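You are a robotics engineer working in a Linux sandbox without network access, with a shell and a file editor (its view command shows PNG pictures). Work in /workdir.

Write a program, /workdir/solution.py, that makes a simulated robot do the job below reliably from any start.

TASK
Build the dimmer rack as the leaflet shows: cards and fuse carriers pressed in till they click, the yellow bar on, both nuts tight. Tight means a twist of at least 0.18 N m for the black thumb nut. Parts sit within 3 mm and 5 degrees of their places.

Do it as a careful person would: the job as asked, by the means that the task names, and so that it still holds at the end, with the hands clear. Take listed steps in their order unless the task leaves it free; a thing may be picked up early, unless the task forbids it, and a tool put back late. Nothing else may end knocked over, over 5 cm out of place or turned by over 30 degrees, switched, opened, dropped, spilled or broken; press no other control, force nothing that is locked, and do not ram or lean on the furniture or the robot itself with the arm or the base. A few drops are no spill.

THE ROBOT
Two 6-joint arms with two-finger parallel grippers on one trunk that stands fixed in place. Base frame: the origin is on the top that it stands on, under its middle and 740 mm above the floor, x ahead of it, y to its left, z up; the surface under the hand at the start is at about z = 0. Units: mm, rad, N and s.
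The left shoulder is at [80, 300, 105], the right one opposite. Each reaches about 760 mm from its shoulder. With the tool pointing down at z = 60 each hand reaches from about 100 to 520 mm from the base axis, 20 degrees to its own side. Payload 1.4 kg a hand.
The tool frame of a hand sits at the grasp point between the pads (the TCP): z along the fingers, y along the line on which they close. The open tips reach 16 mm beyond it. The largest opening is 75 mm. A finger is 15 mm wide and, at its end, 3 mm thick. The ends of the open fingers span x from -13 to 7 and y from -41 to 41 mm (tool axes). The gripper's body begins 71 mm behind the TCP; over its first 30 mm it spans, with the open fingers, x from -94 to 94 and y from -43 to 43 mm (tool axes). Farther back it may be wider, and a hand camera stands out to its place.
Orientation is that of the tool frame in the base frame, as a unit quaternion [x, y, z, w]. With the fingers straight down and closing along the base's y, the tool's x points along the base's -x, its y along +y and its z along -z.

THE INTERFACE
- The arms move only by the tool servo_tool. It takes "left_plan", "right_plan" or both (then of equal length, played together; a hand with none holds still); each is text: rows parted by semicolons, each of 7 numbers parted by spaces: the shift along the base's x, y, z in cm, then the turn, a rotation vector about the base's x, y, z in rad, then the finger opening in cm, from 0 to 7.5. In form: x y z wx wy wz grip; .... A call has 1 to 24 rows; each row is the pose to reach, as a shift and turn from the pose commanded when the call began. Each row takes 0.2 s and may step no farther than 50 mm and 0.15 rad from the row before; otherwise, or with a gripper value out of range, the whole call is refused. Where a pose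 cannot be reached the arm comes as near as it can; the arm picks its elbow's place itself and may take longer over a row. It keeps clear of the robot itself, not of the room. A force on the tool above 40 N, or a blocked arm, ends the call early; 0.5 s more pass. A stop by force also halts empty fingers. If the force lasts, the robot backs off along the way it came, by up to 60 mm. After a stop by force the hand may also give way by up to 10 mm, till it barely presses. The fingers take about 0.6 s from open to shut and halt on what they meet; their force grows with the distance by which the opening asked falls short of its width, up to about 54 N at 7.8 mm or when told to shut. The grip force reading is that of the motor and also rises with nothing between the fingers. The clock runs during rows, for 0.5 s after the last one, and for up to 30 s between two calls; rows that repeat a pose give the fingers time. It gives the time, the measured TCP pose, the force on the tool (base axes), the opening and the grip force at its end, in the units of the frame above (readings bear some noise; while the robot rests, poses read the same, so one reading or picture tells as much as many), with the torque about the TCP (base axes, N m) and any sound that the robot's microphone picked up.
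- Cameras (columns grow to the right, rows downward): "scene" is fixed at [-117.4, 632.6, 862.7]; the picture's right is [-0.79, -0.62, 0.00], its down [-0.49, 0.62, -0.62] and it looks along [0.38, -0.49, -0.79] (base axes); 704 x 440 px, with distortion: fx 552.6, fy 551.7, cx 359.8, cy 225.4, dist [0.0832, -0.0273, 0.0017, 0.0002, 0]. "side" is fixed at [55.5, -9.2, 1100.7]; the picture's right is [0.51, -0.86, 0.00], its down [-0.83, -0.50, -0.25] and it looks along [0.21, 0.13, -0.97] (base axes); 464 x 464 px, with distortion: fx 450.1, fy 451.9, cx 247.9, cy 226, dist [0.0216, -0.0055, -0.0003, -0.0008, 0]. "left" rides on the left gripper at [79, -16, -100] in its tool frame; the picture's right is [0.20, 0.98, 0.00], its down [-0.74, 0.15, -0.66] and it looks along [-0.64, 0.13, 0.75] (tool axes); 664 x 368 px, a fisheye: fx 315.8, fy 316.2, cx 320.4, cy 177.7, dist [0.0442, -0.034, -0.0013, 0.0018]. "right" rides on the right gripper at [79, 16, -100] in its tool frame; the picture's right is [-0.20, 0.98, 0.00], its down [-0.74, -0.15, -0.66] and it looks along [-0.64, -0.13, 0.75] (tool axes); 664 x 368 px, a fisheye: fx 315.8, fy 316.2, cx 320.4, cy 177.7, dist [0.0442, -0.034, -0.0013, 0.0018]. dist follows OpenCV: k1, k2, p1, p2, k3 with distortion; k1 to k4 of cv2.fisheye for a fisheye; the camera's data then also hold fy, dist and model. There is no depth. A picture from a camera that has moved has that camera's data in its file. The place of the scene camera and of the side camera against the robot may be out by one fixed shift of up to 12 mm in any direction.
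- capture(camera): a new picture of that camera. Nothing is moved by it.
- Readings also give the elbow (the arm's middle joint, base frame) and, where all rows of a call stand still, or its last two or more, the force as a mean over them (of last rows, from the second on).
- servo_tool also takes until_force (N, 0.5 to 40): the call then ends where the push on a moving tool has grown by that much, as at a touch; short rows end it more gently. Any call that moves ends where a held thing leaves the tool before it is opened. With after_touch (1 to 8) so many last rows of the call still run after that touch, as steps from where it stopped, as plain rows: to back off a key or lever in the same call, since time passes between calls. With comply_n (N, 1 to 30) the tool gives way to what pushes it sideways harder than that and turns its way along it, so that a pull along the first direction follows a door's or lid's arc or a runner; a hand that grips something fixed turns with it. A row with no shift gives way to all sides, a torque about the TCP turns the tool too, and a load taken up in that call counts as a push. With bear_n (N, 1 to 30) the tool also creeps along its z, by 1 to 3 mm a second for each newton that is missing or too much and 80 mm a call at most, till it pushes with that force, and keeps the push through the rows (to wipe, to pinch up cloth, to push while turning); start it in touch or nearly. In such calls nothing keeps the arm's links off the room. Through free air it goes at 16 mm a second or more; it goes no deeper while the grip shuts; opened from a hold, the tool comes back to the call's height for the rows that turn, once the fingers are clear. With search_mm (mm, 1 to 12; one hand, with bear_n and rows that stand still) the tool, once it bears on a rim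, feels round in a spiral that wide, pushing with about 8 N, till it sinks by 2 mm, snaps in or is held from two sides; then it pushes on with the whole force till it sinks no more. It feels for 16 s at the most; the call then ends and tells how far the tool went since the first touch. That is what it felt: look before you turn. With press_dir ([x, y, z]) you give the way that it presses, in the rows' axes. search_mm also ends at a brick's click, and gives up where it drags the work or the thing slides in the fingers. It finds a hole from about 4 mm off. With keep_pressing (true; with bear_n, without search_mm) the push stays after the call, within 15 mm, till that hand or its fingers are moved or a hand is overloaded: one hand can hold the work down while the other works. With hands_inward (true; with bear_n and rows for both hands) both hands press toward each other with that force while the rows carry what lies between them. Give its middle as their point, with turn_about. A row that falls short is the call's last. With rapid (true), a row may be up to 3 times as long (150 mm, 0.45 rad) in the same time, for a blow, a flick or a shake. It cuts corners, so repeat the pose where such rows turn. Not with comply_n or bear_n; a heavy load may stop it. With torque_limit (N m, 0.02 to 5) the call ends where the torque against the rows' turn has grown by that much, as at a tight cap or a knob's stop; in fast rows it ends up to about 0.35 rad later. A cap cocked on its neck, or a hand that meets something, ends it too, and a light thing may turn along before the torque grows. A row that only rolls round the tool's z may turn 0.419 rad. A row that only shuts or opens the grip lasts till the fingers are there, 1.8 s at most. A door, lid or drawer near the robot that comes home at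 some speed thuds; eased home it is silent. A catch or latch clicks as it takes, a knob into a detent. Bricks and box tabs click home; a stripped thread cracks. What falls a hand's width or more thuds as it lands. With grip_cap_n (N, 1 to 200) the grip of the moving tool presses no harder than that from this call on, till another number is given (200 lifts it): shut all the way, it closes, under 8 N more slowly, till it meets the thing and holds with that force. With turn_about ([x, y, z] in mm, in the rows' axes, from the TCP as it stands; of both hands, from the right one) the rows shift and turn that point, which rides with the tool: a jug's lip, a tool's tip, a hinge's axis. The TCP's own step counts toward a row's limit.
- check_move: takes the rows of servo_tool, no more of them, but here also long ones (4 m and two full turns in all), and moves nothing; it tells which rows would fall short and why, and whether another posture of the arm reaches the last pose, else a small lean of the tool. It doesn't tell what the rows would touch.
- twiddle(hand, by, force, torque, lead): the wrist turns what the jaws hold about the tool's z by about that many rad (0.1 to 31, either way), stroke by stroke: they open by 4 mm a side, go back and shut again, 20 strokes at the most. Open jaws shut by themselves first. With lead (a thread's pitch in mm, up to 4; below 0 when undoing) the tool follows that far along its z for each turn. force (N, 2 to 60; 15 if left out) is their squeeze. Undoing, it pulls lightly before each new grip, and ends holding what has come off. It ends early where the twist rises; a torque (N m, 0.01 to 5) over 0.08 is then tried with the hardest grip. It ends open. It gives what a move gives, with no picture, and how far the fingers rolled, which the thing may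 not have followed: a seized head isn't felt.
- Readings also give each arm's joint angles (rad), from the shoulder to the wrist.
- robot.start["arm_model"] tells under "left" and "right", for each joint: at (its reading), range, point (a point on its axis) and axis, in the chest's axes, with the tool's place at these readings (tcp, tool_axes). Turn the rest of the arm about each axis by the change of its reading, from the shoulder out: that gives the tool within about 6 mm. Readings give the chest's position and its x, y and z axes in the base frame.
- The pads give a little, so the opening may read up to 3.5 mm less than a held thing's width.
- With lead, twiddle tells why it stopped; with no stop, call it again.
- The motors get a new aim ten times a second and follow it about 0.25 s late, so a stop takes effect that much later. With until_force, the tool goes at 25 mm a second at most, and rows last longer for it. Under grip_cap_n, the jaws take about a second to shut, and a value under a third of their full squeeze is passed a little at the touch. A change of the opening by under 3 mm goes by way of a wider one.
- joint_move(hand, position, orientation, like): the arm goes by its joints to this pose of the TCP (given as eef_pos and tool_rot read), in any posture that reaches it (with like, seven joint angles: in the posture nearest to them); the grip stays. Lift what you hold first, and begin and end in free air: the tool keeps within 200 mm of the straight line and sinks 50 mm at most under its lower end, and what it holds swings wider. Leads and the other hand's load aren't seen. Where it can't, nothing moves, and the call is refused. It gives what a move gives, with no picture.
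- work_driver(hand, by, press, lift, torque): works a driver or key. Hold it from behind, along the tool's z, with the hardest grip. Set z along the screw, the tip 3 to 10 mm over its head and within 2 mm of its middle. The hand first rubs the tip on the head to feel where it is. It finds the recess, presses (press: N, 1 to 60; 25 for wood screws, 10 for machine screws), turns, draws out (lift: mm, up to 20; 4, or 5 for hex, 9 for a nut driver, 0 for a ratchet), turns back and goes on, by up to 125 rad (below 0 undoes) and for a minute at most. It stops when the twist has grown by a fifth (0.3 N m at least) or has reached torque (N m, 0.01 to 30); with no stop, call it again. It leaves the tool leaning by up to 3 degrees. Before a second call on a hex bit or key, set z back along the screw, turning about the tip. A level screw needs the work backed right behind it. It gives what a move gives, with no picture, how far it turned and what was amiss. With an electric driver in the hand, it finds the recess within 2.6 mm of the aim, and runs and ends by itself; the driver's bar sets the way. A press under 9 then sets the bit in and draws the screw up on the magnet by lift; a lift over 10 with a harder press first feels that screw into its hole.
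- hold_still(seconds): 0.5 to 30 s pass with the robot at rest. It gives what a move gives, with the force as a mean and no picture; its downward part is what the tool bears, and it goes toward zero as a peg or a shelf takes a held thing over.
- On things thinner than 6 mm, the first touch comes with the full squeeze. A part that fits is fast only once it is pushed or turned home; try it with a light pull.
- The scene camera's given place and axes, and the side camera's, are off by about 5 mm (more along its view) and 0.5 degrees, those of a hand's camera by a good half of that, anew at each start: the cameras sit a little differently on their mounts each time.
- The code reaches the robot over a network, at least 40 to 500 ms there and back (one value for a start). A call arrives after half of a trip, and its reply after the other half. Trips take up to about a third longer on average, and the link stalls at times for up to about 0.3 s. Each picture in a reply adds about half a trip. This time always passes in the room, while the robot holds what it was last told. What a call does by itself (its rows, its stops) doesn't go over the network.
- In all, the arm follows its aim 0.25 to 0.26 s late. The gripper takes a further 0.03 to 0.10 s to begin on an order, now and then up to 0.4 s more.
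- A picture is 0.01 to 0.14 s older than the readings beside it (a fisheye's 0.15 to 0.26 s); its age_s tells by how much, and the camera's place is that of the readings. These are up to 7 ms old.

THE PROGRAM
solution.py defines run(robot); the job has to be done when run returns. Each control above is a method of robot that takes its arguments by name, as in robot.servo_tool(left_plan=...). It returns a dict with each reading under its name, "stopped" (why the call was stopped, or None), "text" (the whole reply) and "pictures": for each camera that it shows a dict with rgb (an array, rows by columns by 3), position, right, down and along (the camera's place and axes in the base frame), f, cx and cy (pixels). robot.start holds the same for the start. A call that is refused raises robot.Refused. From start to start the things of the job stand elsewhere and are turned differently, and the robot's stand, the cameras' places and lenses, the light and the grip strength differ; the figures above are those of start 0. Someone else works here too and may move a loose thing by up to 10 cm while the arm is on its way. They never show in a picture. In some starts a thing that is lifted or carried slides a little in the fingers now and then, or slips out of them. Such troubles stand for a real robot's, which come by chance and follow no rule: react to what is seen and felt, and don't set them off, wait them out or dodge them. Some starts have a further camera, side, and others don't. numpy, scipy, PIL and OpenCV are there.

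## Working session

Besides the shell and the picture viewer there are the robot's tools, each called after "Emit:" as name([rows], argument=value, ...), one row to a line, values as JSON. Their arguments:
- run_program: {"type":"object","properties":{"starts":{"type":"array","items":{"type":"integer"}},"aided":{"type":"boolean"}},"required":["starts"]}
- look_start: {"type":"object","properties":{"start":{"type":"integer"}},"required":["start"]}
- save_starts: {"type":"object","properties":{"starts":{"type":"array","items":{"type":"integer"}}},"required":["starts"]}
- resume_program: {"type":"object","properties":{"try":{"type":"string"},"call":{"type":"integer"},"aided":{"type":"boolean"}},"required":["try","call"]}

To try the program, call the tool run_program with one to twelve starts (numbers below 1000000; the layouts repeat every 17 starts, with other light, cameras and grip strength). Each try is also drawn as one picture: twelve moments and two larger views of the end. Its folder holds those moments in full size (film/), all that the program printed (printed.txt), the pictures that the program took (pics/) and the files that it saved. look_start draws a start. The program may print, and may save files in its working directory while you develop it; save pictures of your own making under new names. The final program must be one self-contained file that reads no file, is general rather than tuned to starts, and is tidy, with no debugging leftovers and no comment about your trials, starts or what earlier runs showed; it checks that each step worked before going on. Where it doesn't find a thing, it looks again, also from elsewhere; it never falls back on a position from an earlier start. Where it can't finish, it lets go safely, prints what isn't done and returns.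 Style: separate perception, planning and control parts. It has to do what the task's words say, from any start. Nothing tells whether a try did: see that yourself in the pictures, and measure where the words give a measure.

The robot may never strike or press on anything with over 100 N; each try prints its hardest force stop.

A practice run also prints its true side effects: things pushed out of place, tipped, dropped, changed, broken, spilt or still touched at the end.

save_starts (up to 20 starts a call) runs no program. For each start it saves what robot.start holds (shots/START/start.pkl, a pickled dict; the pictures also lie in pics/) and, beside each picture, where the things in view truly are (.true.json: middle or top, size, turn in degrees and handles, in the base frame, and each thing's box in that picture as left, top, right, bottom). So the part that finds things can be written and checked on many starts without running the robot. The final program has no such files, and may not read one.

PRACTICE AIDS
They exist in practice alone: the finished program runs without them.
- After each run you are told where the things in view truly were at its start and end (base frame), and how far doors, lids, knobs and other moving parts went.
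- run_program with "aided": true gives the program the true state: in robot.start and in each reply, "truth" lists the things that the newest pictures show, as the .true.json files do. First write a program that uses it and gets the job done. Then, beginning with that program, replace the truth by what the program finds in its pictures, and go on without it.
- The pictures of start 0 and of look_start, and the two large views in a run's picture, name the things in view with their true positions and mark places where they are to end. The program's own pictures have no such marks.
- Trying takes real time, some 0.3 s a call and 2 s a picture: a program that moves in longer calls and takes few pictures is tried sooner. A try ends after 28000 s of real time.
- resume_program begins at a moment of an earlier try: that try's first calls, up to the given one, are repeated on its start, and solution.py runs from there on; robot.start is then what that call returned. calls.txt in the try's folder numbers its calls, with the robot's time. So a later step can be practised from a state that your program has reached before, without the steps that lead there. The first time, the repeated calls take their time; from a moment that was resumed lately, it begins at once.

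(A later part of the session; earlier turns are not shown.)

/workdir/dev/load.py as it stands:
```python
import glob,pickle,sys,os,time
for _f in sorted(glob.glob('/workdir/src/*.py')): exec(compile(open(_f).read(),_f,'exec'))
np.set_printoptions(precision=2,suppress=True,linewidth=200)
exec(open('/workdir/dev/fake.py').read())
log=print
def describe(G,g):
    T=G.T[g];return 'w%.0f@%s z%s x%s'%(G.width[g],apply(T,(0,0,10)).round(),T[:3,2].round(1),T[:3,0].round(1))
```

```bash
cd /workdir; grep -n "found\|TROUBLE\|CHECKPOINT\|route" runs/027_start3404/dev.txt | sed -n '30,75p' | cut -c1-180; cat dev/replay.py
```

```text
317:[604 c198 v58 cpu47] CHECKPOINT the triac card in slot 4
318:[605 c198 v58 cpu47]   route triac card [ -4.58 348.95  54.11] held left pass the triac card in slot 4 cost 2.8 w2@[-42.  10.  79.] z[-0.3 -1.   0. ] x[ 1.  -0.3 -0. ] w11@[ 9.
347:[646 c216 v61 cpu48] CHECKPOINT the triac card in slot 4
348:[646 c216 v61 cpu48]   route triac card [-118.26   54.98  192.42] held right fit the triac card in slot 4 cost 0.6 w11@[ 9. -0. 91.] z[ 0.5  0.  -0.9] x[-0.9 -0.  -0.5] False [
392:[724 c242 v71 cpu50] CHECKPOINT the triac card in slot 5
393:[726 c242 v71 cpu51]   route triac card [ -54.53 -172.97   39.78] pick right pass the triac card in slot 5 cost 4.8 w2@[24.  0. 16.] z[0. 0. 1.] x[1. 0. 0.] w11@[10.  0. 90.] z
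414:[744 c253 v73 cpu52] CHECKPOINT the triac card in slot 5
415:[745 c253 v73 cpu52]   route triac card [ -55.61 -172.23   75.19] held right pass the triac card in slot 5 cost 3.9 w2@[24. -0. 16.] z[-0. -0.  1.] x[ 1. -0.  0.] w11@[10.  0. 
437:[781 c267 v76 cpu53] CHECKPOINT the triac card in slot 5
438:[781 c267 v76 cpu53]   route triac card [ -59.01 -142.22  323.08] held left fit the triac card in slot 5 cost 0.7 w11@[12.  0. 90.] z[ 0.7 -0.  -0.8] x[-0.8  0.  -0.7] False [-
482:[866 c294 v86 cpu56] CHECKPOINT fuse carrier 1
483:[870 c294 v86 cpu60]   route fuse carrier [-179.81 -229.1    20.46] pick right fit fuse carrier 1 cost 1.1 w16@[ 1.  0. 33.] z[-0.3  0.  -1. ] x[ 1.   0.  -0.3] False [-112.8  
505:[895 c306 v88 cpu61] CHECKPOINT fuse carrier 1
506:[896 c306 v88 cpu62]   route fuse carrier [-180.12 -228.93   58.99] held right fit fuse carrier 1 cost 0.3 w16@[ 0. -0. 33.] z[ 0.3  0.  -1. ] x[-1.   0.  -0.3] False [-112.7  
538:[970 c326 v94 cpu64] CHECKPOINT fuse carrier 2
539:[973 c326 v94 cpu68]   route fuse carrier [ 98.37 -83.11  28.45] pick right fit fuse carrier 2 cost 1.1 w16@[ 1.  0. 33.] z[-0.4  0.  -0.9] x[ 0.9  0.  -0.4] False [-114.3    -
556:[997 c335 v96 cpu69] CHECKPOINT fuse carrier 2
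557:[998 c335 v96 cpu70]   route fuse carrier [ 97.8  -84.25  62.28] held right fit fuse carrier 2 cost 0.6 w16@[-0.  0. 32.] z[-0.   0.4 -0.9] x[-0.  -0.9 -0.4] False [-114.24   -
599:[1086 c360 v106 cpu73] CHECKPOINT fuse carrier 3
600:[1088 c360 v106 cpu75]   route fuse carrier [-227.22 -301.17    8.86] pick right lay fuse carrier 3 cost 6.0 w16@[ 2.  0. 31.] z[-1.  0. -0.] x[ 0.  0. -1.] False [-219.68  -44
617:[1103 c369 v108 cpu76] CHECKPOINT fuse carrier 3
618:[1107 c369 v108 cpu78]   route fuse carrier [-225.47 -301.51   44.8 ] held right lay fuse carrier 3 cost 4.5 w16@[ 3.  1. 31.] z[-1.  0. -0.] x[ 0.  0. -1.] False [  58.51 -344
631:[1121 c377 v110 cpu79] CHECKPOINT fuse carrier 3
632:[1122 c377 v110 cpu80]   route fuse carrier [  66.73 -337.51   16.17] pick right fit fuse carrier 3 cost 2.4 w16@[ 1.  0. 33.] z[-0.6  0.  -0.8] x[-0.8  0.   0.6] False [-119.0
656:[1143 c391 v114 cpu81] CHECKPOINT fuse carrier 3
657:[1144 c391 v114 cpu82]   route fuse carrier [  65.84 -336.05   53.73] held right fit fuse carrier 3 cost 0.8 w16@[ 1.  0. 33.] z[-0.6 -0.  -0.8] x[-0.8  0.   0.6] False [-119.4
660:[1151 c393 v114 cpu82] TROUBLE the fuse carrier has slipped out 
716:[1307 c445 v137 cpu123] TROUBLE a fuse carrier is nowhere to be seen 
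717:[1307 c445 v137 cpu123] CHECKPOINT fuse carrier 3
753:[1445 c480 v153 cpu156] TROUBLE a fuse carrier is nowhere to be seen 
754:[1445 c480 v153 cpu156] CHECKPOINT fuse carrier 3
792:[1581 c517 v169 cpu183] TROUBLE a fuse carrier is nowhere to be seen 
793:[1581 c517 v169 cpu183] CHECKPOINT fuse carrier 3
828:[1708 c551 v185 cpu214] TROUBLE a fuse carrier is nowhere to be seen 
829:[1708 c551 v185 cpu214] CHECKPOINT fuse carrier 3
865:[1846 c586 v201 cpu250] TROUBLE a fuse carrier is nowhere to be seen 
866:[1846 c586 v201 cpu250] CHECKPOINT fuse carrier 3
905:[2035 c624 v217 cpu277] TROUBLE a fuse carrier is nowhere to be seen 
906:[2035 c624 v217 cpu277] CHECKPOINT fuse carrier 3
944:[2197 c661 v233 cpu306]    found fuse carrier [-289.24 -343.52   34.38] tilt 115 gain 1.48 share 0.67
945:[2197 c661 v233 cpu306] CHECKPOINT fuse carrier 3
946:[2202 c661 v233 cpu310]   route nut [-192.24  -74.3     8.01] pick right lay nut 1 cost 3.5 w26@[ 0.  0. 10.] z[-0.1  0.  -1. ] x[ 1.   0.  -0.1] False [-245.91  -78.73   19.91
963:[2231 c670 v235 cpu311] CHECKPOINT fuse carrier 3
964:[2232 c670 v235 cpu312]   route nut [-190.67  -74.58   43.67] held right lay nut 1 cost 3.1 w26@[ 0.  0. 10.] z[-0.1  0.1 -1. ] x[ 0.9 -0.5 -0.1] False [-241.34  -31.58   19.7 
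977:[2257 c678 v237 cpu313] CHECKPOINT fuse carrier 3
978:[2260 c678 v237 cpu316] TROUBLE no fuse carrier can be taken up 
exec(open('/workdir/dev/load.py').read())
def load(run):
    D=pickle.load(open(f'/workdir/runs/{run}/dev.pkl','rb'));start=int(run.split('start')[1])
    sc=Scene(Fake(0));views=[]
    for h,m in sc.models.items():
        d=D['models'][h];m.stand=d['stand'];m.sightings=d['sightings'];m.finger_sighting=d['finger_sighting'];m.adopt(d['x'])
    for k,d in enumerate(D['views']):
        v=View(d['rgb'],sc.lens[d['hand']],d['hand'],d['stances']);v.white=d['white'];v.sighting=d['sighting'];v.truth=d['truth'];v.number=k;v.parts=d['parts'];v.call=d['call'];v.camera0=d['camera'];place_view(v,sc.models);views.append(v);sc.white[v.hand]=v.white
    sc.leaflet=[(LEAFLET,T) for T in D['leaflet']]
    for a in sc.arms.values(): a.raw=a.aim=forward(a.hand,REST)
    return sc,views,D
def draw(view,things,others=(),sc=2,gamma=.7,colour=(255,0,255),flip=True):
    im=cv2.resize((255*(view.rgb[...,::-1]/255)**gamma).astype(np.uint8),None,fx=sc,fy=sc,interpolation=cv2.INTER_CUBIC)
    for k,(b,T) in enumerate(things):
        if not len(b.edge): continue
        i,px,n,c=view.outline(b,T,[t for j,t in enumerate(things) if j!=k]+list(others))
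        for p in px: cv2.circle(im,tuple(np.round(((p+.5)*sc-.5)*16).astype(int)),int(6*sc),colour,-1,cv2.LINE_AA,4)
    if flip: im=im[::-1,::-1].copy()
    cv2.putText(im,str(getattr(view,'number','')),(5,22),0,.7,(0,255,255),2)
    return im
def sheet(ims,cols,name='a'):
    ims=list(ims)
    while len(ims)%cols: ims.append(np.zeros_like(ims[0]))
    cv2.imwrite(f'/workdir/tmp/{name}.png',np.vstack([np.hstack(ims[i:i+cols]) for i in range(0,len(ims),cols)]))
def residuals(m):
    q,seen,w=(np.array(c) for c in zip(*m.sightings));e=six(seen@inv(m.camera(q,m.x)))
    return np.einsum('ni,nij,nj->n',e,w,e)
def show_model(m):
    x=m.x;print(m.hand,'base',x[:3],np.degrees(x[3:6]),'off',np.degrees(x[6:12]),'sag',np.degrees(x[12:18]),'mount',x[18:21],np.degrees(x[21:]))
```

```bash
cd /workdir; grep -n "c1[01][0-9] \|c12[0-9] " runs/027_start3411/dev.txt | cut -c1-210 | tail -45
```

```text
155:[389 c106 v32 cpu35] CHECKPOINT the control card in slot 3
156:[390 c106 v32 cpu36]   drag control card [-229.73  -57.38    9.14] right [ 0.  0. -1.] [13.89 78.78  0.  ]
157:[391 c107 v32 cpu36]     servo_tool right {'right_plan': 2} t 257.4 F [0.57, 0.44, 0.27] Mz 0.0 gap 0.0 38.8  
158:[394 c108 v32 cpu36]     servo_tool left {'left_plan': 16} t 261.3 F [0.15, -0.4, -0.66] Mz 0.02 gap 75.0 0.1  
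159:[397 c109 v32 cpu36]     servo_tool right {'right_plan': 10} t 264.1 F [0.43, 0.74, 0.02] Mz 0.01 gap 0.0 39.4  
160:[399 c110 v33 cpu36]       look right share 0.85 off [-0.11  2.08 -1.24  0.52  0.07 -0.31]
161:[399 c110 v33 cpu36]       locate control card gain 2.47 share 0.90 cells 4350 by [-0.03  0.2  -0.32 -0.53 -0.21 -0.3 ]
162:[399 c110 v33 cpu36]       strays [('control card', np.float32(2.47), 4351), ('fuse carrier', np.float32(0.0), 0)]
163:[401 c111 v33 cpu36]     servo_tool right {'right_plan': 5, 'until_force': 10} t 266.5 F [0.1, 1.2, 0.3] Mz -0.01 gap 0.0 38.7  
164:[401 c111 v33 cpu36]          settle [ 0.31 -1.02  1.97]
165:[402 c112 v33 cpu36]     servo_tool right {'right_plan': 3} t 267.9 F [0.2, -0.9, 0.6] Mz 0.02 gap 0.0 38.7  
166:[402 c112 v33 cpu36]          settle [-0.96 -0.33  0.27]
167:[403 c113 v33 cpu36]     servo_tool right {'right_plan': 3} t 269.2 F [0.1, 0.2, 0.4] Mz -0.02 gap 0.0 38.7  
168:[403 c113 v33 cpu36]          settle [0.15 0.67 0.1 ]
169:[405 c114 v33 cpu36]     servo_tool right {'right_plan': 5} t 270.9 F [0.5, 0.1, 3.4] Mz 0.01 gap 0.0 38.5  
170:[406 c115 v33 cpu36]     servo_tool right {'right_plan': 5} t 272.7 F [-0.55, -0.91, 7.63] Mz 0.01 gap 0.0 38.8  
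171:[411 c116 v33 cpu36]     servo_tool right {'right_plan': 23} t 278.0 F [0.7, -0.7, 0.7] Mz 0.02 gap 0.0 39.0  
172:[411 c116 v33 cpu36]       dragged [14.25 73.51 -5.39] [13.89 78.78  0.  ] F [ 0.7 -0.7  0.7] ('contr', [146.0, -232.0, 9.0], -156.0, 81)
173:[413 c117 v33 cpu36]     servo_tool right {'right_plan': 5} t 279.7 F [-0.3, 0.12, 0.23] Mz -0.01 gap 0.0 38.9  
174:[415 c118 v33 cpu36]     servo_tool right {'right_plan': 6} t 281.6 F [-0.2, 0.2, -0.8] Mz 0.0 gap 0.0 38.8  
175:[415 c118 v33 cpu36]       no room to open right 0.0 75.0
176:[416 c118 v33 cpu37]       no room to open right 0.0 75.0
177:[417 c118 v33 cpu39]       no room to open right 0.0 75.0
178:[418 c118 v33 cpu40]       no room to open right 0.0 75.0
179:[420 c118 v33 cpu41]       no room to open right 0.0 75.0
180:[421 c118 v33 cpu42]       no room to open right 0.0 75.0
181:[422 c118 v33 cpu44]       no room to open right 0.0 75.0
182:[424 c118 v33 cpu45]       no room to open right 0.0 75.0
183:[425 c118 v33 cpu46]       no room to open right 0.0 75.0
184:[426 c118 v33 cpu47]       hidden control card
185:[426 c118 v33 cpu47] CHECKPOINT the control card in slot 3
186:[426 c118 v33 cpu48]   route control card [-214.17   16.4     9.29] pick left pass the control card in slot 3 cost 4.0 w2@[-43.  10.  79.] z[ 0.3 -1.   0. ] x[-1.  -0.3  0. ] w11@[ 9.  0. 92.] z[ 0.5  0.  -
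187:[435 c119 v33 cpu48]     servo_tool left {'left_plan': 2} t 294.8 F [-0.03, 0.15, -0.64] Mz -0.01 gap 17.9 0.1  
188:[438 c120 v33 cpu48]     servo_tool right {'right_plan': 14} t 298.3 F [-0.11, 0.49, -0.86] Mz -0.01 gap 0.0 38.6  
189:[441 c121 v33 cpu48]     servo_tool left {'left_plan': 19} t 302.9 F [0.12, -0.23, 0.12] Mz 0.02 gap 17.9 0.1  
190:[444 c122 v34 cpu48]       look left share 0.81 off [ 0.86 -0.01  0.18 -0.07  0.18  0.01]
191:[444 c122 v34 cpu48]       locate control card gain -1.52 share 0.08 cells 2398 by [ 0.04  0.05  0.04 -0.02  0.03  0.  ]
192:[444 c122 v34 cpu48] TROUBLE the control card isn't where it was 
193:[446 c123 v34 cpu48]     servo_tool left {'left_plan': 2} t 305.1 F [-0.12, 1.35, -0.25] Mz 0.01 gap 75.0 0.0  
194:[449 c124 v34 cpu48]     servo_tool left {'left_plan': 22} t 310.4 F [0.63, -0.73, 0.31] Mz -0.02 gap 75.0 0.1  
195:[452 c125 v35 cpu48]       look left share 0.81 off [-0.55 -0.12  0.47 -0.07 -0.    0.1 ]
196:[454 c126 v35 cpu49]     servo_tool left {'left_plan': 10} t 313.8 F [-0.37, 0.03, 0.47] Mz 0.02 gap 75.0 0.0  
197:[457 c127 v36 cpu49]       look left share 0.92 off [ 0.15 -2.36  0.34 -0.15  0.1   0.12]
198:[463 c128 v36 cpu49]     servo_tool left {'left_plan': 24} t 320.1 F [-1.6, 3.1, -1.5] Mz 0.02 gap 75.0 0.1  
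199:[464 c129 v36 cpu49]     servo_tool left {'left_plan': 2} t 321.3 F [-0.45, 1.04, -0.4] Mz 0.04 gap 75.0 0.0  
```

```bash
cd /workdir; cat src/g_control.py; cat src/f_plan2.py
```

```text
# =====================================================================================
# Control: rows for the arms, in true poses
# =====================================================================================

ROW_MM, ROW_RAD, ROWS_A_CALL, EMPTY_GAP = 44.0, 0.13, 24, 0.6
STIFFNESS = np.array([80.0, 80.0, 80.0, 10.0, 10.0, 10.0])
STICTION = np.radians([0.25, 0.4, 0.45, -0.45, 0.45, 0.45])


class Trouble(Exception):
    """A step has not worked. If things may not be as they are thought to be, it tells around which point."""

    def __init__(self, text, near=None):
        super().__init__(text)
        self.near = near


class Arm:
    """One arm: its last readings, what it was told last, and what it holds."""

    def __init__(self, robot, hand, model, arms):
        self.robot, self.hand, self.model, self.arms = robot, hand, model, arms
        self.opening, self.offsets, self.clicks, self.wary = FULL_OPENING, [np.zeros(3)], 0, False
        self.load = self.hold = self.held_by = None
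        self.take(robot.start)
        self.aim = self.read

    def take(self, reply):
        R = Rotation.from_quat(reply[self.hand + "_tool_rot"]).as_matrix()
        self.raw, self.gap = pose(R, reply[self.hand + "_eef_pos"]), reply[self.hand + "_finger_gap"]
        self.force = np.array(reply.get(self.hand + "_mean force", reply[self.hand + "_force"]))
        self.torque = np.array(reply[self.hand + "_ft_torque"])

    @property
    def read(self):
        return moved(self.raw, -np.mean(self.offsets[-4:], axis=0))

    @property
    def q(self):
        return inverse(self.hand, self.read)[0]

    @property
    def tool(self):
        return self.model.tool(self.q)

    @property
    def aimed_q(self):
        return inverse(self.hand, self.aim)[0]

    @property
    def aimed_tool(self):
        return self.model.tool(self.aimed_q)

    def picture(self):
        """Takes a picture; the camera's place in it is a finer reading of the hand than the usual one."""
        picture = self.robot.capture(camera=self.hand)["pictures"][self.hand]
        axes = Rotation.from_matrix(np.array([picture[key] for key in ("right", "down", "along")]).T).as_matrix()
        read = pose(axes, picture["position"]) @ inv(MOUNT[self.hand])
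        offset = self.raw[:3, 3] - read[:3, 3]
        if np.linalg.norm(offset) < 4:
            self.offsets.append(offset)
        self.raw = moved(read, np.mean(self.offsets[-4:], axis=0))
        return picture

    def send(self, rows, **options):
        """Plays rows of joint readings. Tells whether the arm was stopped or held up."""
        for first in range(0, len(rows), ROWS_A_CALL):
            poses = forward(self.hand, np.array(rows[first:first + ROWS_A_CALL]))
            numbers = np.c_[(poses[:, :3, 3] - self.aim[:3, 3]) / 10, rotvec(poses[:, :3, :3] @ self.aim[:3, :3].T),
                            np.full(len(poses), self.opening / 10)]
            plan = ";".join(" ".join("%.4f" % value for value in row) for row in numbers)
            try:
                reply = self.robot.servo_tool(**{self.hand + "_plan": plan}, **options)
            except self.robot.Refused as refusal:
                raise Trouble("the %s arm refused to move: %s" % (self.hand, refusal))
            for arm in self.arms.values():
                arm.take(reply)
            self.clicks += any(sound in str(reply.get("heard")) for sound in ("snap", "click"))
            short = any("out of reach" in key for key in reply) and np.linalg.norm(self.force) < 5
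            self.aim = self.read if reply["stopped"] or short else poses[-1]
            if self.load and self.gap < EMPTY_GAP:
                part, self.load = self.load, None
                part.T = self.tool @ self.hold
                raise Trouble("the %s has slipped out" % part.kind, self.tool[:3, 3])
            if (reply["stopped"] or any("leant on something" in key for key in reply)
                    or short and gap_between(self.read, poses[-1])[0] > 8):
                return True
        return False

    def follow(self, path, pace=1.0, rest=1, dwell=0.0, **options):
        """Goes through joint readings, easing in and out. Pace is a share of the highest usual speed;
        it dwells for so many rows at each corner and rests for so many at the end."""
        path = np.concatenate([joint_line(a, b, 0.01) for a, b in zip(np.r_[[self.aimed_q], path], path)])
        poses = forward(self.hand, path)
        distance, angle = gap_between(poses[:-1], poses[1:])
        rows = np.maximum(distance / ROW_MM, angle / ROW_RAD) / pace + dwell * (distance < 1e-6)
        way = np.r_[0, np.cumsum(rows + 1e-9)]
        count = int(way[-1]) + 2
        steps = np.minimum(np.minimum(np.arange(count), np.arange(count)[::-1]) + 1, 2.0)
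        marks = np.r_[np.cumsum(steps) / steps.sum(), np.ones(rest)] * way[-1]
        return self.send(np.stack([np.interp(marks, way, q) for q in path.T], 1), **options)

    def joints(self, poses):
        q, margin = self.model.joints(poses)
        if np.min(margin) < -0.02:
            raise Trouble("the %s hand can't reach that far" % self.hand)
        return np.clip(q, JOINT_LOW + 0.004, JOINT_HIGH - 0.004)

    def line(self, T, speed=100.0, **options):
        """Takes the tool straight to a true pose, at so many mm a second."""
        return self.follow(self.joints(blend(self.aimed_tool, T, np.linspace(0, 1, 9)[1:])),
                           0.2 * speed / ROW_MM, **options)

    def settle(self, T, tolerance=1.0, tries=3):
        """Makes up for the joints' friction till the tool rests at a true pose, or touches something."""
        for _ in range(tries):
            distance, angle = gap_between(self.tool, T)
            log('         settle', self.tool[:3, 3] - T[:3, 3])  # DEV
            if distance < tolerance and angle < 0.012 * tolerance or np.linalg.norm(self.force) > 3.5:
                break
            self.aim = self.read
            self.line(T, 40.0)

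    def centre(self, T):
        """Goes to a true pose nearby and shakes the joints' friction off, so that they rest where they are told to."""
        q, start = self.joints(T), self.aimed_q
        steps = int(np.abs(q - start).max() / 0.02) + 1
        rows = np.r_[np.linspace(start, q, steps + 1)[1:], q + np.outer(1.7 * (-0.8) ** np.arange(8), STICTION), [q]]
        self.send(np.clip(rows, JOINT_LOW + 0.004, JOINT_HIGH - 0.004))
        log('         centre', self.tool[:3, 3] - T[:3, 3], np.degrees(rotvec(self.tool[:3, :3] @ T[:3, :3].T)))  # DEV
        if np.linalg.norm(self.force) < 3.5:
            self.aim = blend(self.aim, self.read, 0.7)

    def stir(self, tool, depth, radius, rock):
        """Sinks to some depth below a true pose in small circles, rocking about the upright by so much a mm."""
        rows = np.arange(ROWS_A_CALL)
        height = np.interp(rows, [0, 3, 12, 23], [3, 0, -0.7 * depth, -depth])
        reach = np.interp(rows, [0, 3, 16, 19, 23], [1.5, 2, radius, radius, 0.5])
        turns = axis_turn(2, rock * reach * np.sin(0.65 * rows + 1))
        shifts = np.c_[reach * np.cos(rows * math.pi / 3), reach * np.sin(rows * math.pi / 3), height]
        return self.send(self.joints(pose(turns @ tool[:3, :3], tool[:3, 3] + shifts)))

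    def push(self, force):
        """Bears straight down on what the fingertips touch, by straining each joint just as much as that takes."""
        points, axes, tool = arm_chain(self.hand, self.q)
        pivots = np.r_[[ARM_BASE[self.hand]], points, points[3:]]
        give = (np.cross(apply(tool, PAD_Z * EZ) - pivots, -force / 1000 * EZ) * axes).sum(axis=1) / STIFFNESS
        q = np.clip(self.q + give, JOINT_LOW + 0.004, JOINT_HIGH - 0.004)
        return self.follow([q], 0.2, rest=3)

    def grip(self, opening, **options):
        self.opening = float(np.clip(opening, 0, FULL_OPENING))
        return self.send([self.aimed_q] * 2, **options)


# =====================================================================================
# Planning, part 2: grips, and ways to change the grip on the way to a part's place
# =====================================================================================

BACK_OFF, FINGER_PLAY, LIFT, NUT_WIDTH, STROKE_STEP = 45.0, 16.0, 40.0, 26.0, 0.1
HANDOVER_COST, LAY_COST, DEAD_END = 1.5, 2.0, 10.0
SKEWS, TOUCH_RISE = (0.0, 0.2, -0.2, 0.4, -0.4), 25.0

# The room that a hand takes at a part: how far it rises with it, and how far it opens and draws back without it.
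Leeway = collections.namedtuple("Leeway", "rise play back")
ROOMY, CRAMPED = Leeway(LIFT, FINGER_PLAY, BACK_OFF), Leeway(22.0, 11.0, 26.0)


def fan(low, high, step=10):
    return np.radians(np.arange(low, high + 1, step))


def backed(distances):
    return pose(p=np.multiply.outer(distances, -EZ))


WAY_IN = backed((-3, 0, 8, 16, 30))


def grip_sites(kind):
    """Where the fingers may close: middle, line of closing, width, way in, angles off that way,
    how far the tips pass the middle, cost, and whether the part can be fitted in this grip."""
    if kind == "fuse carrier":
        return [((0, 0, 31), EY, 16.0, -EZ, fan(0, 180, 7.5), (2, 4.5, 7), 0.0, True),
                ((0, 0, 12), EY, 7.0, -EZ, fan(60, 180, 15), (3, 5), 0.8, False)]
    if kind == "nut":
        return [((0, 0, 10), EY, NUT_WIDTH, -EZ, fan(0, 15, 7.5), (4, 6), 0.0, True),
                ((0, 0, 10), EY, NUT_WIDTH, -EZ, fan(30, 180, 15), (3, 5.5), 0.2, False)]
    if kind == "bar":
        return ([((0, y, 5), EX, 14.0, -EZ, fan(-50, 50), (0, 2.5), abs(y) / 40, True) for y in (-30, -15, 0, 15, 30)]
                + [((0, y, 5), EZ, 10.0, EX, fan(-180, 150, 30), (3,), 1.0, False) for y in (-30, 30)])
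    sites = [(HANDLE + x * EX, EY, 2 * HANDLE_HALF[1], -EZ, fan(-90, 90), (2, 4, 6, 9), abs(x) / 40, True)
             for x in (-8, 0, 8)]
    sites.append((HANDLE, EX, 2 * HANDLE_HALF[0], -EZ, fan(-90, 90), (3, 6, 9), 0.6, True))
    from_behind = np.r_[fan(-130, -90), fan(90, 130)]
    sites.append((HANDLE + 7 * EZ, EX, 2 * HANDLE_HALF[0], -EZ, from_behind, (3, 6), 1.0, False))
    for side in (1, -1):
        sites += [((x, 7 * side, 79), EZ, 2.0, -side * EY, fan(-45, 45, 15), (1, 3.5), 0.6, False)
                  for x in (-42, -26, 45)]
        sites += [((43 * side, 0, z), EY, 2.0, -side * EX, fan(-60, 60, 15), (4, 10), 0.7, False)
                  for z in (20, 40, 60)]
    return sites + [((x, 0, 15), EY, 2.0, EZ, fan(-45, 45, 15), (5,), 0.9, False) for x in (24, 40)]


class Grips:
    """Grips on a kind of part: the tool's pose in the part's axes, width, cost, and fitness for the last step."""

    def __init__(self, kind, T, width, cost, fits):
        self.kind, self.T, self.width, self.cost, self.fits = kind, T, width, cost, fits
        turns = 24 if kind in ROUND else 1
        self.symmetry = spin(EZ, np.arange(turns) * 2 * math.pi / turns)

    @classmethod
    def of(cls, kind):
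        """All grips in which the gripper can come in without touching the part."""
        rows = []
        for middle, line, width, way, angles, depths, cost, fits in grip_sites(kind):
            for angle in angles:
                z = rot(line * angle) @ way
                rows += [(pose(frame(z, side * line), middle + (depth - REACH) * z), width,
                          cost + 0.06 * (max(depths) - depth), fits and abs(angle) < 1.2)
                         for depth in depths for side in (1, -1)]
        grips = cls(kind, *(np.array(column) for column in zip(*rows)))
        grips.cost += 0.8 * ~grips.clear(2.5, pose(p=[(4, 0, 3), (-4, 0, 3), (0, 0, 5)]))
        tolerant = grips.clear(2.5, pose(p=[(0, 0, 3), (2, 0, 1), (-2, 0, 1)]))
        return grips.some(tolerant & grips.clear(FINGER_PLAY, WAY_IN))

    def some(self, which):
        return Grips(self.kind, self.T[which], self.width[which], self.cost[which], self.fits[which])

    def clear(self, play, offsets):
        """In which grips the fingers miss the part when they are so much wider than it and at some offsets."""
        free = np.ones(len(self.T), bool)
        for width in np.unique(self.width):
            balls, tools = gripper_balls(None, width + play), self.T[self.width == width] @ offsets[:, None]
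            room = SHAPES[self.kind].distance(apply(tools, balls[:, :3])) - balls[:, 3]
            free[self.width == width] = room.min(axis=(0, 2)) > 0.5
        return free

    def askew(self, angle):
        """These grips with the fingers coming in askew, so that the part lines up with them only as they close."""
        turn = shift(z=PAD_Z) @ spin(EX, angle) @ shift(z=-PAD_Z - 6 * abs(angle))
        grips = Grips(self.kind, self.T @ turn, self.width, self.cost + 4 * abs(angle), self.fits)
        grips.cost[~grips.clear(CRAMPED.play, WAY_IN) | ((self.width + 10) * abs(angle) > 11.5)] = np.inf
        return grips

    def shunning(self, bad):
        """These grips, at a higher cost for those that are like one of the given ones."""
        cost = self.cost
        for T in bad:
            distance, angle = gap_between(self.symmetry[:, None] @ self.T, T)
            cost = cost + 1.5 * (distance / 15 + angle / 0.4 < 1).any(axis=0)
        return Grips(self.kind, self.T, self.width, cost, self.fits)

    def plus(self, T, width, fits):
        """These grips and, last, one that a hand has now."""
        return Grips(self.kind, np.r_[self.T, [T]], np.r_[self.width, width], np.r_[self.cost, 0],
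                     np.r_[self.fits, fits])


GRIPS = {kind: Grips.of(kind) for kind in SHAPES}
OUTLINES = {kind: np.r_[skins[0].points[::2], SHAPES[kind].edge[::3]] for kind, skins in SKINS.items()}


def load_balls(kind, hold):
    return np.c_[apply(hold, OUTLINES[kind]), np.zeros(len(OUTLINES[kind]))]


def strain(margin):
    """The cost of working near a joint's end."""
    return np.where(margin > 0.025, 1.5 * np.exp(-np.maximum(margin, 0) / 0.12), np.inf)


def squeeze(room):
    """The cost of working near an obstacle."""
    return np.where(room > 0.8, 2.0 * np.exp(-np.maximum(room, 0) / 3.0), np.inf)


class Choices:
    """The grips that an arm can have on a part at some poses, coming in along the fingers or from above with it.
    For each, the cheapest first: number of the grip and of the pose, the tool's pose, and the cost."""

    def __init__(self, model, grips, poses, costs, obstacles, place_costs=0.0, leeway=ROOMY):
        usable, (rise, play, back) = np.flatnonzero(np.isfinite(costs)), leeway
        tools = poses[:, None, None] @ grips.symmetry[:: 1 if len(poses) == 1 else 3][:, None] @ grips.T[usable]
        place, _, grip = (index.ravel() for index in np.indices(tools.shape[:3]))
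        tools, grip = tools.reshape(-1, 4, 4), usable[grip]
        balls = gripper_balls(None, 10.0)[::5]
        aloft = (tools[:, 2, :3] @ balls[:, :3].T + tools[:, 2, 3:] - balls[:, 3]).min(axis=1) > 0
        tools, grip, place = tools[aloft], grip[aloft], place[aloft]
        ways = np.concatenate([tools @ backed(np.linspace(0, back, 4))[:, None],
                               [moved(tools, rise * share * EZ) for share in (0, 0.12, 0.5, 1)]])
        cost = (costs[grip] + np.broadcast_to(place_costs, len(poses))[place]
                + strain(model.joints(ways[[0, 3, -1]])[1].min(axis=0)))
        order = np.lexsort((cost, place))
        rank = np.arange(len(order)) - np.searchsorted(place[order], place[order])
        order = order[(rank < 1200 / len(poses)) & np.isfinite(cost[order])]
        for width in np.unique(grips.width[grip[order]]):
            some = order[grips.width[grip[order]] == width]
            room, extras = np.full(len(some), 15.0), (0, 0, back / 25, back / 12, 0, 0, 0, 2)
            for way, gap, extra in zip(ways, width + np.repeat([play, -1.0], 4), extras):
                live, balls = room > 0.8, gripper_balls(model.hand, gap)
                room[live] = np.minimum(room[live], arm_clearance(
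                    model, model.joints(way[some[live]])[0], balls, obstacles, 15.0) - extra)
            cost[some] += squeeze(room)
        order = order[np.isfinite(cost[order])]
        order = order[np.argsort(cost[order])]
        self.grip, self.tool, self.cost = grip[order], tools[order], cost[order]
        self.by_grip, self.by_place = np.full(len(costs), np.inf), np.full(len(poses), np.inf)
        np.minimum.at(self.by_grip, self.grip, self.cost)
        np.minimum.at(self.by_place, place[order], self.cost)

    def tool_for(self, grip):
        return self.tool[np.argmax(self.grip == grip)]


@functools.cache
def skewed_grips(kind, angle):
    return GRIPS[kind].askew(angle)


class Picks:
    """The ways in which the hands can take a lying part up, with the usual room around it or with less."""

    def __init__(self, models, part, obstacles, leeway):
        x, y, z = min(apply(part.T, part.body.corners), key=lambda corner: corner[2])
        in_rack = abs(x - SLOT_X) < 52 and abs(y) < 80
        self.leeway = leeway._replace(rise=max(leeway.rise, (RACK_TOP + 8 - z) * in_rack))
        variants = [GRIPS[part.kind]] if leeway is ROOMY else [skewed_grips(part.kind, angle) for angle in SKEWS]
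        variants = [grips.shunning(part.bad_grips) for grips in variants]
        self.choices = {hand: [Choices(model, grips, part.T[None], grips.cost, obstacles, 0.0, self.leeway)
                               for grips in variants] for hand, model in models.items()}
        self.costs = {hand: np.min([choices.by_grip for choices in self.choices[hand]], axis=0) for hand in HANDS}

    def tool_for(self, hand, grip):
        return min(self.choices[hand], key=lambda choices: choices.by_grip[grip]).tool_for(grip)


def cheapest(costs, count):
    """The numbers of a spread of the lowest costs."""
    order = np.argsort(costs)[:min(np.isfinite(costs).sum(), 5 * count)]
    return order[np.unique((np.linspace(0, 1, count) ** 1.5 * (len(order) - 1)).astype(int))] if len(order) else order


# How far back and how much wider than the part the taker's fingers are, then the giver's.
HANDOVER_STAGES = ([(0, -1.0, 0, -1.0)] + [(back, FINGER_PLAY, 0, -1.0) for back in (0, 20, BACK_OFF)]
                   + [(0, -1.0, back, FINGER_PLAY) for back in (0, 20, BACK_OFF)])


def crossing_grips(grips, taker, give_costs, take_costs):
    """Pairs of grips that two hands can have at once: cost, both grips, and the taker's pose from the giver's."""
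    symmetry, pairs = grips.symmetry[::3] if grips.kind in ROUND else grips.symmetry, []
    for give in cheapest(give_costs, 30):
        takes = cheapest(take_costs, 24)
        relative = (inv(grips.T[give]) @ symmetry[:, None] @ grips.T[takes]).reshape(-1, 4, 4)
        takes, room = np.tile(takes, len(symmetry)), np.full(len(relative), 25.0)
        for width in np.unique(grips.width[takes]):
            for back, play, away, given in HANDOVER_STAGES:
                some, balls = (grips.width[takes] == width) & (room > 3), gripper_balls(taker, width + play)
                things = gripper_things(backed(away), grips.width[give] + given) + [(CAMERA_ARM, backed(away))]
                room[some] = np.minimum(room[some], ball_clearance(
                    apply(relative[some] @ backed(back), balls[:, :3]), balls[:, 3], things, 25.0))
        costs = give_costs[give] + take_costs[takes] + squeeze(room / 4)
        pairs += [(cost, give, take, X) for cost, take, X in zip(costs, takes, relative) if np.isfinite(cost)]
    return sorted(pairs, key=lambda pair: pair[0])


def find_handover(models, giver, grips, give_costs, take_costs, obstacles, rng):
    """Where one hand passes a part to the other: cost, both grips and both tool poses. None if nowhere."""
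    taker, options = other_hand(giver), []
    tools = models[giver].tool(rng.uniform(JOINT_LOW + 0.25, JOINT_HIGH - 0.25, (25000, 6)) * (0.7, 1, 1, 1, 0.85, 1))
    middle = (models[giver].base[:3, 3] + models[taker].base[:3, 3]) / 2 + (290, 0, 255)
    tools = tools[(abs(tools[:, :3, 3] - middle) < (120, 190, 75)).all(axis=1)]
    ends = backed((0, BACK_OFF))[:, None]
    own = strain(models[giver].joints(tools @ ends)[1].min(axis=0))
    for cost, give, take, X in crossing_grips(grips, taker, give_costs, take_costs)[:120]:
        total = cost + own + strain(models[taker].joints(tools @ X @ ends)[1].min(axis=0))
        options += [(total[k], give, take, tools[k], tools[k] @ X) for k in np.argsort(total)[:5]
                    if np.isfinite(total[k])]
    for option in sorted(options, key=lambda option: option[0])[:150]:
        _, give, take, give_tool, take_tool = option
        give_q = models[giver].joints(give_tool @ ends[:, 0])[0]
        take_q = models[taker].joints(take_tool @ ends[:, 0])[0]
        balls = np.r_[gripper_balls(giver, 20.0), load_balls(grips.kind, inv(grips.T[give]))]
        links = models[giver].things(give_q[0], 0.0)[4:]
        if (arm_clearance(models[giver], give_q, balls, obstacles + models[taker].things(take_q[0], 0.0)[4:]).min() > 25
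                and arm_clearance(models[taker], take_q, gripper_balls(taker, 40.0), obstacles + links).min() > 25):
            return option
    return None


RESTING_TURNS = {"power card": (89,), "control card": (81.4,), "triac card": (87,),
                 "fuse carrier": (90,), "nut": (0,), "bar": (0,)}


def resting_poses(kind, obstacles, rng, drop):
    """Poses in which a part can be laid down, with room around it and wholly on the board or on the mat.
    If it may drop by some mm, they are that much higher, and less level."""
    body, count = SHAPES[kind], 1500
    turns = rot(rng.normal(0, 0.04 * drop, (count, 3))) @ axis_turn(2, rng.uniform(0, 2 * math.pi, count)) @ axis_turn(
        0, np.radians(rng.choice(RESTING_TURNS[kind], count)))
    poses = pose(turns, rng.uniform((-260, -480, 0), (130, 480, 0), (count, 3))) @ shift(*-body.middle)
    points = apply(poses, OUTLINES[kind][::3]) * (1, 1, 0)
    level = np.ptp(np.c_[above_floor(points * (1.05, 1.02, 0)), above_floor(points * (0.95, 0.98, 0))], axis=1) == 0
    roomy = ball_clearance(points + 22 * EZ, np.zeros(points.shape[1]), obstacles, 14.0) > 12
    return moved(poses, np.outer(drop - above_floor(apply(poses, body.corners)).min(axis=1), EZ))[level & roomy][:120]


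class Route:
    """How a part gets on: the hand and grip that it starts with, and what that hand does with it next
    ("fit", "lay" or "pass") at which tool pose. For a pass, the other hand's grip and tool pose.
    For a part that still lies, the ways to take it up."""

    def __init__(self, cost, hand, grips, grip, action, tool, take=None, take_tool=None):
        self.cost, self.hand, self.grips, self.grip = cost, hand, grips, grip
        self.action, self.tool, self.take, self.take_tool = action, tool, take, take_tool
        self.part = self.place = self.picks = None


def plan_route(models, grips, starts, place, obstacles, rng, aside, drop):
    """The cheapest route from grips that the hands can start with (their costs) to a part's place, or only aside
    to where it can be taken up later. None if there is no route."""
    def direct(action, ends, extra):
        totals = {hand: starts[hand] + ends[hand].by_grip + extra for hand in HANDS}
        return [Route(total.min(), hand, grips, total.argmin(), action, ends[hand].tool_for(total.argmin()))
                for hand, total in totals.items() if np.isfinite(total.min())]

    def passed(ends, extra):
        found = {hand: find_handover(models, hand, grips, starts[hand], ends[other_hand(hand)].by_grip, obstacles, rng)
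                 for hand in HANDS if np.isfinite(starts[hand].min() + ends[other_hand(hand)].by_grip.min())}
        return [Route(f[0] + extra, hand, grips, f[1], "pass", f[3], f[2], f[4]) for hand, f in found.items() if f]

    def good(bound):
        return any(route.cost < bound for route in routes)

    if not any(np.isfinite(costs.min()) for costs in starts.values()):
        return None
    fit_costs = np.where(grips.fits, grips.cost + 1.2 * np.arccos(-grips.T[:, 2, 2].clip(-1, 1)) ** 4, np.inf)
    fits = {hand: Choices(model, grips, place.T[None], fit_costs, obstacles, 0.0, place.leeway)
            for hand, model in models.items()}
    routes = [] if aside else direct("fit", fits, 0.0)
    if not aside and not good(HANDOVER_COST + 1.2):
        routes += passed(fits, HANDOVER_COST)
    stations = [] if good(LAY_COST + 2.5) else resting_poses(grips.kind, obstacles, rng, drop)
    if len(stations):
        worth = np.full(len(stations), DEAD_END)
        for hand in HANDS:
            by_other = grips.cost + HANDOVER_COST + fits[other_hand(hand)].by_grip.min() + 1
            onward = np.minimum(fits[hand].by_grip, by_other)
            worth = np.minimum(worth, Choices(models[hand], grips, stations, onward, obstacles).by_place)
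        as_taken = {hand: np.where(np.isfinite(starts[hand]), 0, np.inf) for hand in HANDS}
        for costs in (as_taken, dict.fromkeys(HANDS, grips.cost)):
            lays = {hand: Choices(models[hand], grips, stations, costs[hand], obstacles, worth) for hand in HANDS}
            routes += direct("lay", lays, LAY_COST + drop / 4)
            if good(DEAD_END):
                break
        else:
            routes += passed(lays, LAY_COST + HANDOVER_COST)
    return min(routes, key=lambda route: route.cost, default=None)


def plan_touch(models, part, slides, slide_costs, obstacles):
    """The best way to set a hand's shut fingertips on top of a part and to make one of some slides with it:
    the hand, its tool's pose and the slide. None if there is no way."""
    above = apply(part.T, part.body.middle) + 200 * EZ
    top = above - cast([(part.body, part.T)], above, -EZ[None])[0][0] * EZ
    leans = np.r_[[(0, 0, 0)], np.concatenate([lean * axis_turn(2, fan(0, 315, 45)) @ EX for lean in fan(12, 48, 12)])]
    turns = (rot(leans)[:, None] @ axis_turn(2, fan(0, 340, 20)) @ frame(-EZ, EY)).reshape(-1, 3, 3)
    tools, options = pose(turns, top) @ backed(REACH), []
    for hand, model in models.items():
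        balls = gripper_balls(hand, 0.0)
        shank = balls[balls[:, 2] < 0]
        free = tools[(model.joints(tools)[1] > 0.025)
                     & (ball_clearance(apply(tools, shank[:, :3]), shank[:, 3], [(part.body, part.T)], 5.0) > 2)]
        for slide, slide_cost in zip(slides, slide_costs):
            cost = slide_cost + 8 * (1 + free[:, 2, 2])
            for offset in (0 * slide, TOUCH_RISE * EZ, slide / 2, slide, slide + TOUCH_RISE * EZ):
                live = np.isfinite(cost)
                q, margin = model.joints(moved(free[live], offset))
                cost[live] += 0.3 * (strain(margin) + squeeze(arm_clearance(model, q, balls, obstacles, 15.0)))
            options += [(cost[k], hand, free[k], slide) for k in cheapest(cost, 1)]
    return min(options, key=lambda option: option[0])[1:] if options else None


def plan_drag(models, part, obstacles):
    """A touch that slides a lying part to where it can be picked up."""
    grips, points = GRIPS[part.kind], apply(part.T, OUTLINES[part.kind]) + 4 * EZ
    slides = np.concatenate([far * axis_turn(2, fan(0, 340, 20)) @ EX for far in (30, 55, 80)])
    swept = np.concatenate([points + share * slides[:, None] for share in (0.3, 0.65, 1.0, 1.2)], axis=1)
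    slides = slides[ball_clearance(swept, np.zeros(swept.shape[1]), obstacles, 5.0) > 1]
    costs = np.array([min(Choices(model, grips, moved(part.T, slide)[None], grips.cost, obstacles).by_place[0]
                          for model in models.values()) + np.linalg.norm(slide) / 200 for slide in slides])
    best = cheapest(costs, 8)
    return plan_touch(models, part, slides[best], costs[best], obstacles)


def plan_strokes(models, place, obstacles):
    """The longest turn, clockwise from above, that a hand can give a nut on its stud:
    the hand and its tool's poses along that turn, for the nut screwed home."""
    turns, heights, options = spin(EZ, -np.arange(0, 3 * math.pi, STROKE_STEP)), (0.0, place.rest + 6), []
    for hand, model in models.items():
        for lean in fan(-15, 15, 3.75):
            z = rot(lean * EY) @ -EZ
            tools = place.T @ turns @ pose(frame(z, EY), 10 * EZ + (4.5 - REACH) * z)
            q, margin = model.joints(np.array([moved(tools, height * EZ) for height in heights]))
            free = margin.min(axis=0) > 0.05
            free[free] = arm_clearance(model, q[0, free], gripper_balls(hand, NUT_WIDTH + FINGER_PLAY), obstacles) > 2
            runs = ndimage.label(free)[0]
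            for run in range(1, runs.max() + 1):
                rows = np.flatnonzero(runs == run)
                rows = rows[max(len(rows) - 32, 0) // 2:][:32]
                worth = len(rows) - 6 * abs(lean) - 2 * strain(margin[:, rows]).mean()
                options.append((worth, hand, tools[rows]))
    if not options or max(option[0] for option in options) < 5:
        raise Trouble("no hand can turn %s" % place.name)
    return max(options, key=lambda option: option[0])[1:]
```

```bash
cd /workdir; grep -n "nut" runs/027_start3414/dev.txt | grep -v "stroke\|twist" | cut -c1-190 | head -70; ls runs | grep -E "start(14|31|48|116|1714|3414)$"
```

```text
53:[274 c52 v18 cpu31]    found nut [-146.22 -180.13   15.6 ] tilt 1 gain 2.08 share 0.96
57:[274 c52 v18 cpu31]    found nut [-159.92 -306.4    12.11] tilt 85 gain 1.89 share 0.64
680:[1306 c424 v120 cpu85]       strays [('nut', np.float32(1.95), 255), ('fuse carrier', np.float32(1.67), 314)]
794:[1510 c490 v139 cpu91] CHECKPOINT nut 1
795:[1511 c490 v139 cpu91]   route nut [-146.22 -180.13   15.6 ] pick right fit nut 1 cost 1.1 w26@[-0.  0. 10.] z[-0.3  0.  -1. ] x[ 1.   0.  -0.3] False [-68.67 102.   132.66]
800:[1522 c494 v140 cpu91]       locate nut gain 2.11 share 0.90 cells 409 by [-0.09 -0.02 -0.1  -0.01 -0.11 -0.22]
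801:[1522 c494 v140 cpu92]       strays [('nut', np.float32(2.12), 407), ('nut', np.float32(0.0), 0)]
814:[1531 c501 v140 cpu92]       gripped nut width 26.0 gap 24.4 off [-0.12  0.31  0.14  0.13 -0.11 -0.16]
817:[1537 c503 v141 cpu92]       locate nut gain 2.22 share 0.80 cells 365 by [-0.85 -0.63 -0.    0.91 -0.46 -0.01]
818:[1537 c503 v141 cpu92] CHECKPOINT nut 1
819:[1537 c503 v141 cpu92]   route nut [-145.41 -181.04   54.55] held right fit nut 1 cost 0.4 w26@[ 1.  1. 10.] z[-0.2 -0.2 -1. ] x[ 0.7  0.7 -0.3] False [-69.05 100.92 132.4 ]
825:[1557 c508 v143 cpu93]       locate nut gain 2.23 share 0.82 cells 496 by [ 0.24  0.97  1.27  0.6  -0.3  -0.02]
830:[1567 c511 v145 cpu93]       locate nut gain 2.16 share 0.72 cells 498 by [ 0.53  0.2  -0.17  0.38 -0.38  0.  ]
837:[1588 c515 v147 cpu93]       locate nut gain 2.09 share 0.82 cells 518 by [-0.03 -1.66 -0.03 -0.16  0.38 -0.03]
838:[1588 c515 v147 cpu93]       nut seen 2.54135931566036 10.753446527756239
844:[1601 c519 v149 cpu94]       locate nut gain 2.18 share 0.75 cells 511 by [ 0.13  0.05  0.09 -0.17 -0.04 -0.  ]
850:[1611 c522 v151 cpu94]       locate nut gain 2.14 share 0.81 cells 515 by [-0.2   0.05 -0.56 -0.19  0.09 -0.02]
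856:[1620 c525 v153 cpu95]       locate nut gain 2.13 share 0.81 cells 516 by [-0.31  0.31  0.04 -0.06  0.18 -0.07]
863:[1640 c529 v155 cpu95]       locate nut gain 2.08 share 0.80 cells 507 by [ 0.28  0.49  0.07 -0.18 -0.44 -0.05]
864:[1640 c529 v155 cpu95]       nut seen 0.6969915132212486 6.28699791632414
869:[1648 c533 v157 cpu95]       locate nut gain 2.19 share 0.89 cells 586 by [ 0.27  0.47  0.38 -0.06 -0.96  0.08]
870:[1648 c533 v157 cpu95]       confirm nut 1 True (np.float64(0.4947896899465937), np.float64(6.378675357986083)) False ('black', [257.0, 69.0, 127.0], -78.0, 0)
871:[1648 c533 v157 cpu95] CHECKPOINT nut 1
982:[2025 c606 v159 cpu96]       locate nut gain 2.17 share 0.87 cells 436 by [ 0.84 -1.09 -1.68  0.14  0.58 -0.03]
983:[2025 c606 v159 cpu96]       confirm nut 1 True (np.float64(1.4360308467320677), np.float64(-1.41685958848214)) False ('black', [257.0, 69.0, 121.0], -111.0, 0)
984:[2025 c606 v159 cpu96] CHECKPOINT nut 2
985:[2027 c606 v159 cpu98]   drag nut [-159.92 -306.4    12.11] right [ 0.  0. -1.] [-13.89 -78.78   0.  ]
989:[2036 c609 v160 cpu98]       locate nut gain 2.22 share 0.50 cells 289 by [-0.04  0.14  0.77  1.09 -0.52 -0.81]
990:[2037 c609 v160 cpu98]       again  nut gain 2.21 share 0.65 cells 341 by [ 0.29  0.58  0.82 13.81 -5.14 -7.13]
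991:[2037 c609 v160 cpu98]       strays [('nut', np.float32(2.22), 344)]
1009:[2082 c623 v163 cpu99]       locate nut gain -2.44 share 0.03 cells 387 by [-0.01 -0.   -0.    0.    0.    0.  ]
1020:[2123 c633 v167 cpu105]    found nut [-159.5  -304.07   12.24] tilt 93 gain 2.14 share 0.63
1021:[2123 c633 v167 cpu105] CHECKPOINT nut 2
1022:[2129 c633 v167 cpu112]   drag nut [-159.5  -304.07   12.24] right [ 0.  0. -1.] [-22.98 -19.28   0.  ]
1027:[2147 c637 v168 cpu112]       locate nut gain 2.37 share 0.39 cells 286 by [-0.36 -0.05 -0.04  1.02  0.18  0.35]
1028:[2147 c637 v168 cpu112]       again  nut gain 2.37 share 0.62 cells 365 by [-0.88  0.56  0.2  13.43 11.86 -0.68]
1029:[2147 c637 v168 cpu112] TROUBLE the nut isn't where it was 
1041:[2178 c647 v171 cpu113]       locate nut gain 1.90 share 0.56 cells 390 by [ 0.91 -0.54  0.49  7.15 -9.32 -0.66]
1042:[2179 c647 v171 cpu114] CHECKPOINT nut 2
1043:[2181 c647 v171 cpu116]   drag nut [-159.34 -304.01   12.24] right [ 0.  0. -1.] [-15.   -25.98   0.  ]
1048:[2196 c651 v172 cpu116]       locate nut gain 2.13 share 0.53 cells 369 by [-0.2  -0.03  0.57 -1.86  2.09  0.75]
1049:[2196 c651 v172 cpu116]       again  nut gain 2.09 share 0.64 cells 378 by [  2.04 -22.36  20.31 172.9   -0.13 -16.55]
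1050:[2196 c651 v172 cpu116] TROUBLE the nut isn't where it was 
1062:[2232 c661 v175 cpu117]       locate nut gain 1.84 share 0.49 cells 281 by [ 0.58 -0.26  2.18 -8.98 -2.93  0.3 ]
1063:[2234 c661 v175 cpu118]       again  nut gain 1.89 share 0.68 cells 317 by [ -12.28    2.8    11.68   40.06 -106.1    83.93]
1064:[2234 c661 v175 cpu118] CHECKPOINT nut 2
1065:[2235 c661 v175 cpu120]   drag nut [-161.64 -304.8    11.41] right [ 0.  0. -1.] [-13.89 -78.78   0.  ]
1071:[2253 c666 v176 cpu120]       locate nut gain 1.98 share 0.46 cells 457 by [ 0.36 -0.07  0.02 -1.    1.17 -0.54]
1072:[2253 c666 v176 cpu121]       strays [('nut', np.float32(1.99), 457)]
1094:[2294 c683 v179 cpu122]       locate nut gain -2.45 share 0.03 cells 495 by [0. 0. 0. 0. 0. 0.]
1104:[2329 c692 v183 cpu128]    found nut [-160.72 -304.78   12.71] tilt 168 gain 2.20 share 0.64
1105:[2329 c692 v183 cpu128] CHECKPOINT nut 2
1106:[2331 c692 v183 cpu130]   drag nut [-160.72 -304.78   12.71] right [ 0.  0. -1.] [-13.89 -78.78   0.  ]
1110:[2343 c695 v184 cpu130]       locate nut gain 1.99 share 0.50 cells 459 by [ 0.23  0.22  0.06 -0.32 -1.2  -0.01]
1111:[2343 c695 v184 cpu131]       again  nut gain 2.02 share 0.58 cells 443 by [ 0.57  0.5  -0.9  -5.26 -7.21 -2.76]
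1112:[2343 c695 v184 cpu131]       strays [('nut', np.float32(2.0), 460)]
1134:[2392 c712 v187 cpu132]       locate nut gain -2.44 share 0.03 cells 380 by [-0.02  0.08 -0.02  0.   -0.    0.  ]
1144:[2423 c721 v191 cpu138]    found nut [-160.97 -305.08   11.62] tilt 172 gain 2.08 share 0.66
1145:[2423 c721 v191 cpu138] CHECKPOINT nut 2
1146:[2425 c721 v191 cpu139]   drag nut [-160.97 -305.08   11.62] right [ 0.  0. -1.] [ -9.55 -54.16   0.  ]
1150:[2438 c724 v192 cpu139]       locate nut gain 2.08 share 0.51 cells 461 by [ 0.47  0.81  0.   -0.9  -0.01 -0.36]
1151:[2439 c724 v192 cpu140]       again  nut gain 2.23 share 0.75 cells 408 by [-1.41  0.33  0.34  6.22 27.95 15.29]
1152:[2439 c724 v192 cpu140] TROUBLE the nut isn't where it was 
1163:[2469 c733 v195 cpu141]       locate nut gain 2.00 share 0.72 cells 453 by [ 1.3  -1.34 -1.75  1.39 -0.44 -0.93]
1164:[2470 c733 v195 cpu142]       again  nut gain 2.03 share 0.88 cells 449 by [   1.58   21.75   18.1  -177.83    1.93   -0.04]
1165:[2470 c733 v195 cpu142] CHECKPOINT nut 2
1166:[2471 c733 v195 cpu144]   drag nut [-159.64 -304.33   10.36] right [ 0.  0. -1.] [ -9.55 -54.16   0.  ]
1171:[2485 c737 v196 cpu144]       locate nut gain 2.22 share 0.88 cells 405 by [ 0.26  0.44 -0.44 -0.02  0.5  -0.57]
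1172:[2485 c737 v196 cpu144]       strays [('nut', np.float32(2.22), 406)]
1191:[2528 c752 v199 cpu146]       locate nut gain -2.44 share 0.04 cells 388 by [ 0.01 -0.02  0.03  0.    0.    0.  ]
007_start14
022_start48
023_start116
025_start1714
027_start3414
```

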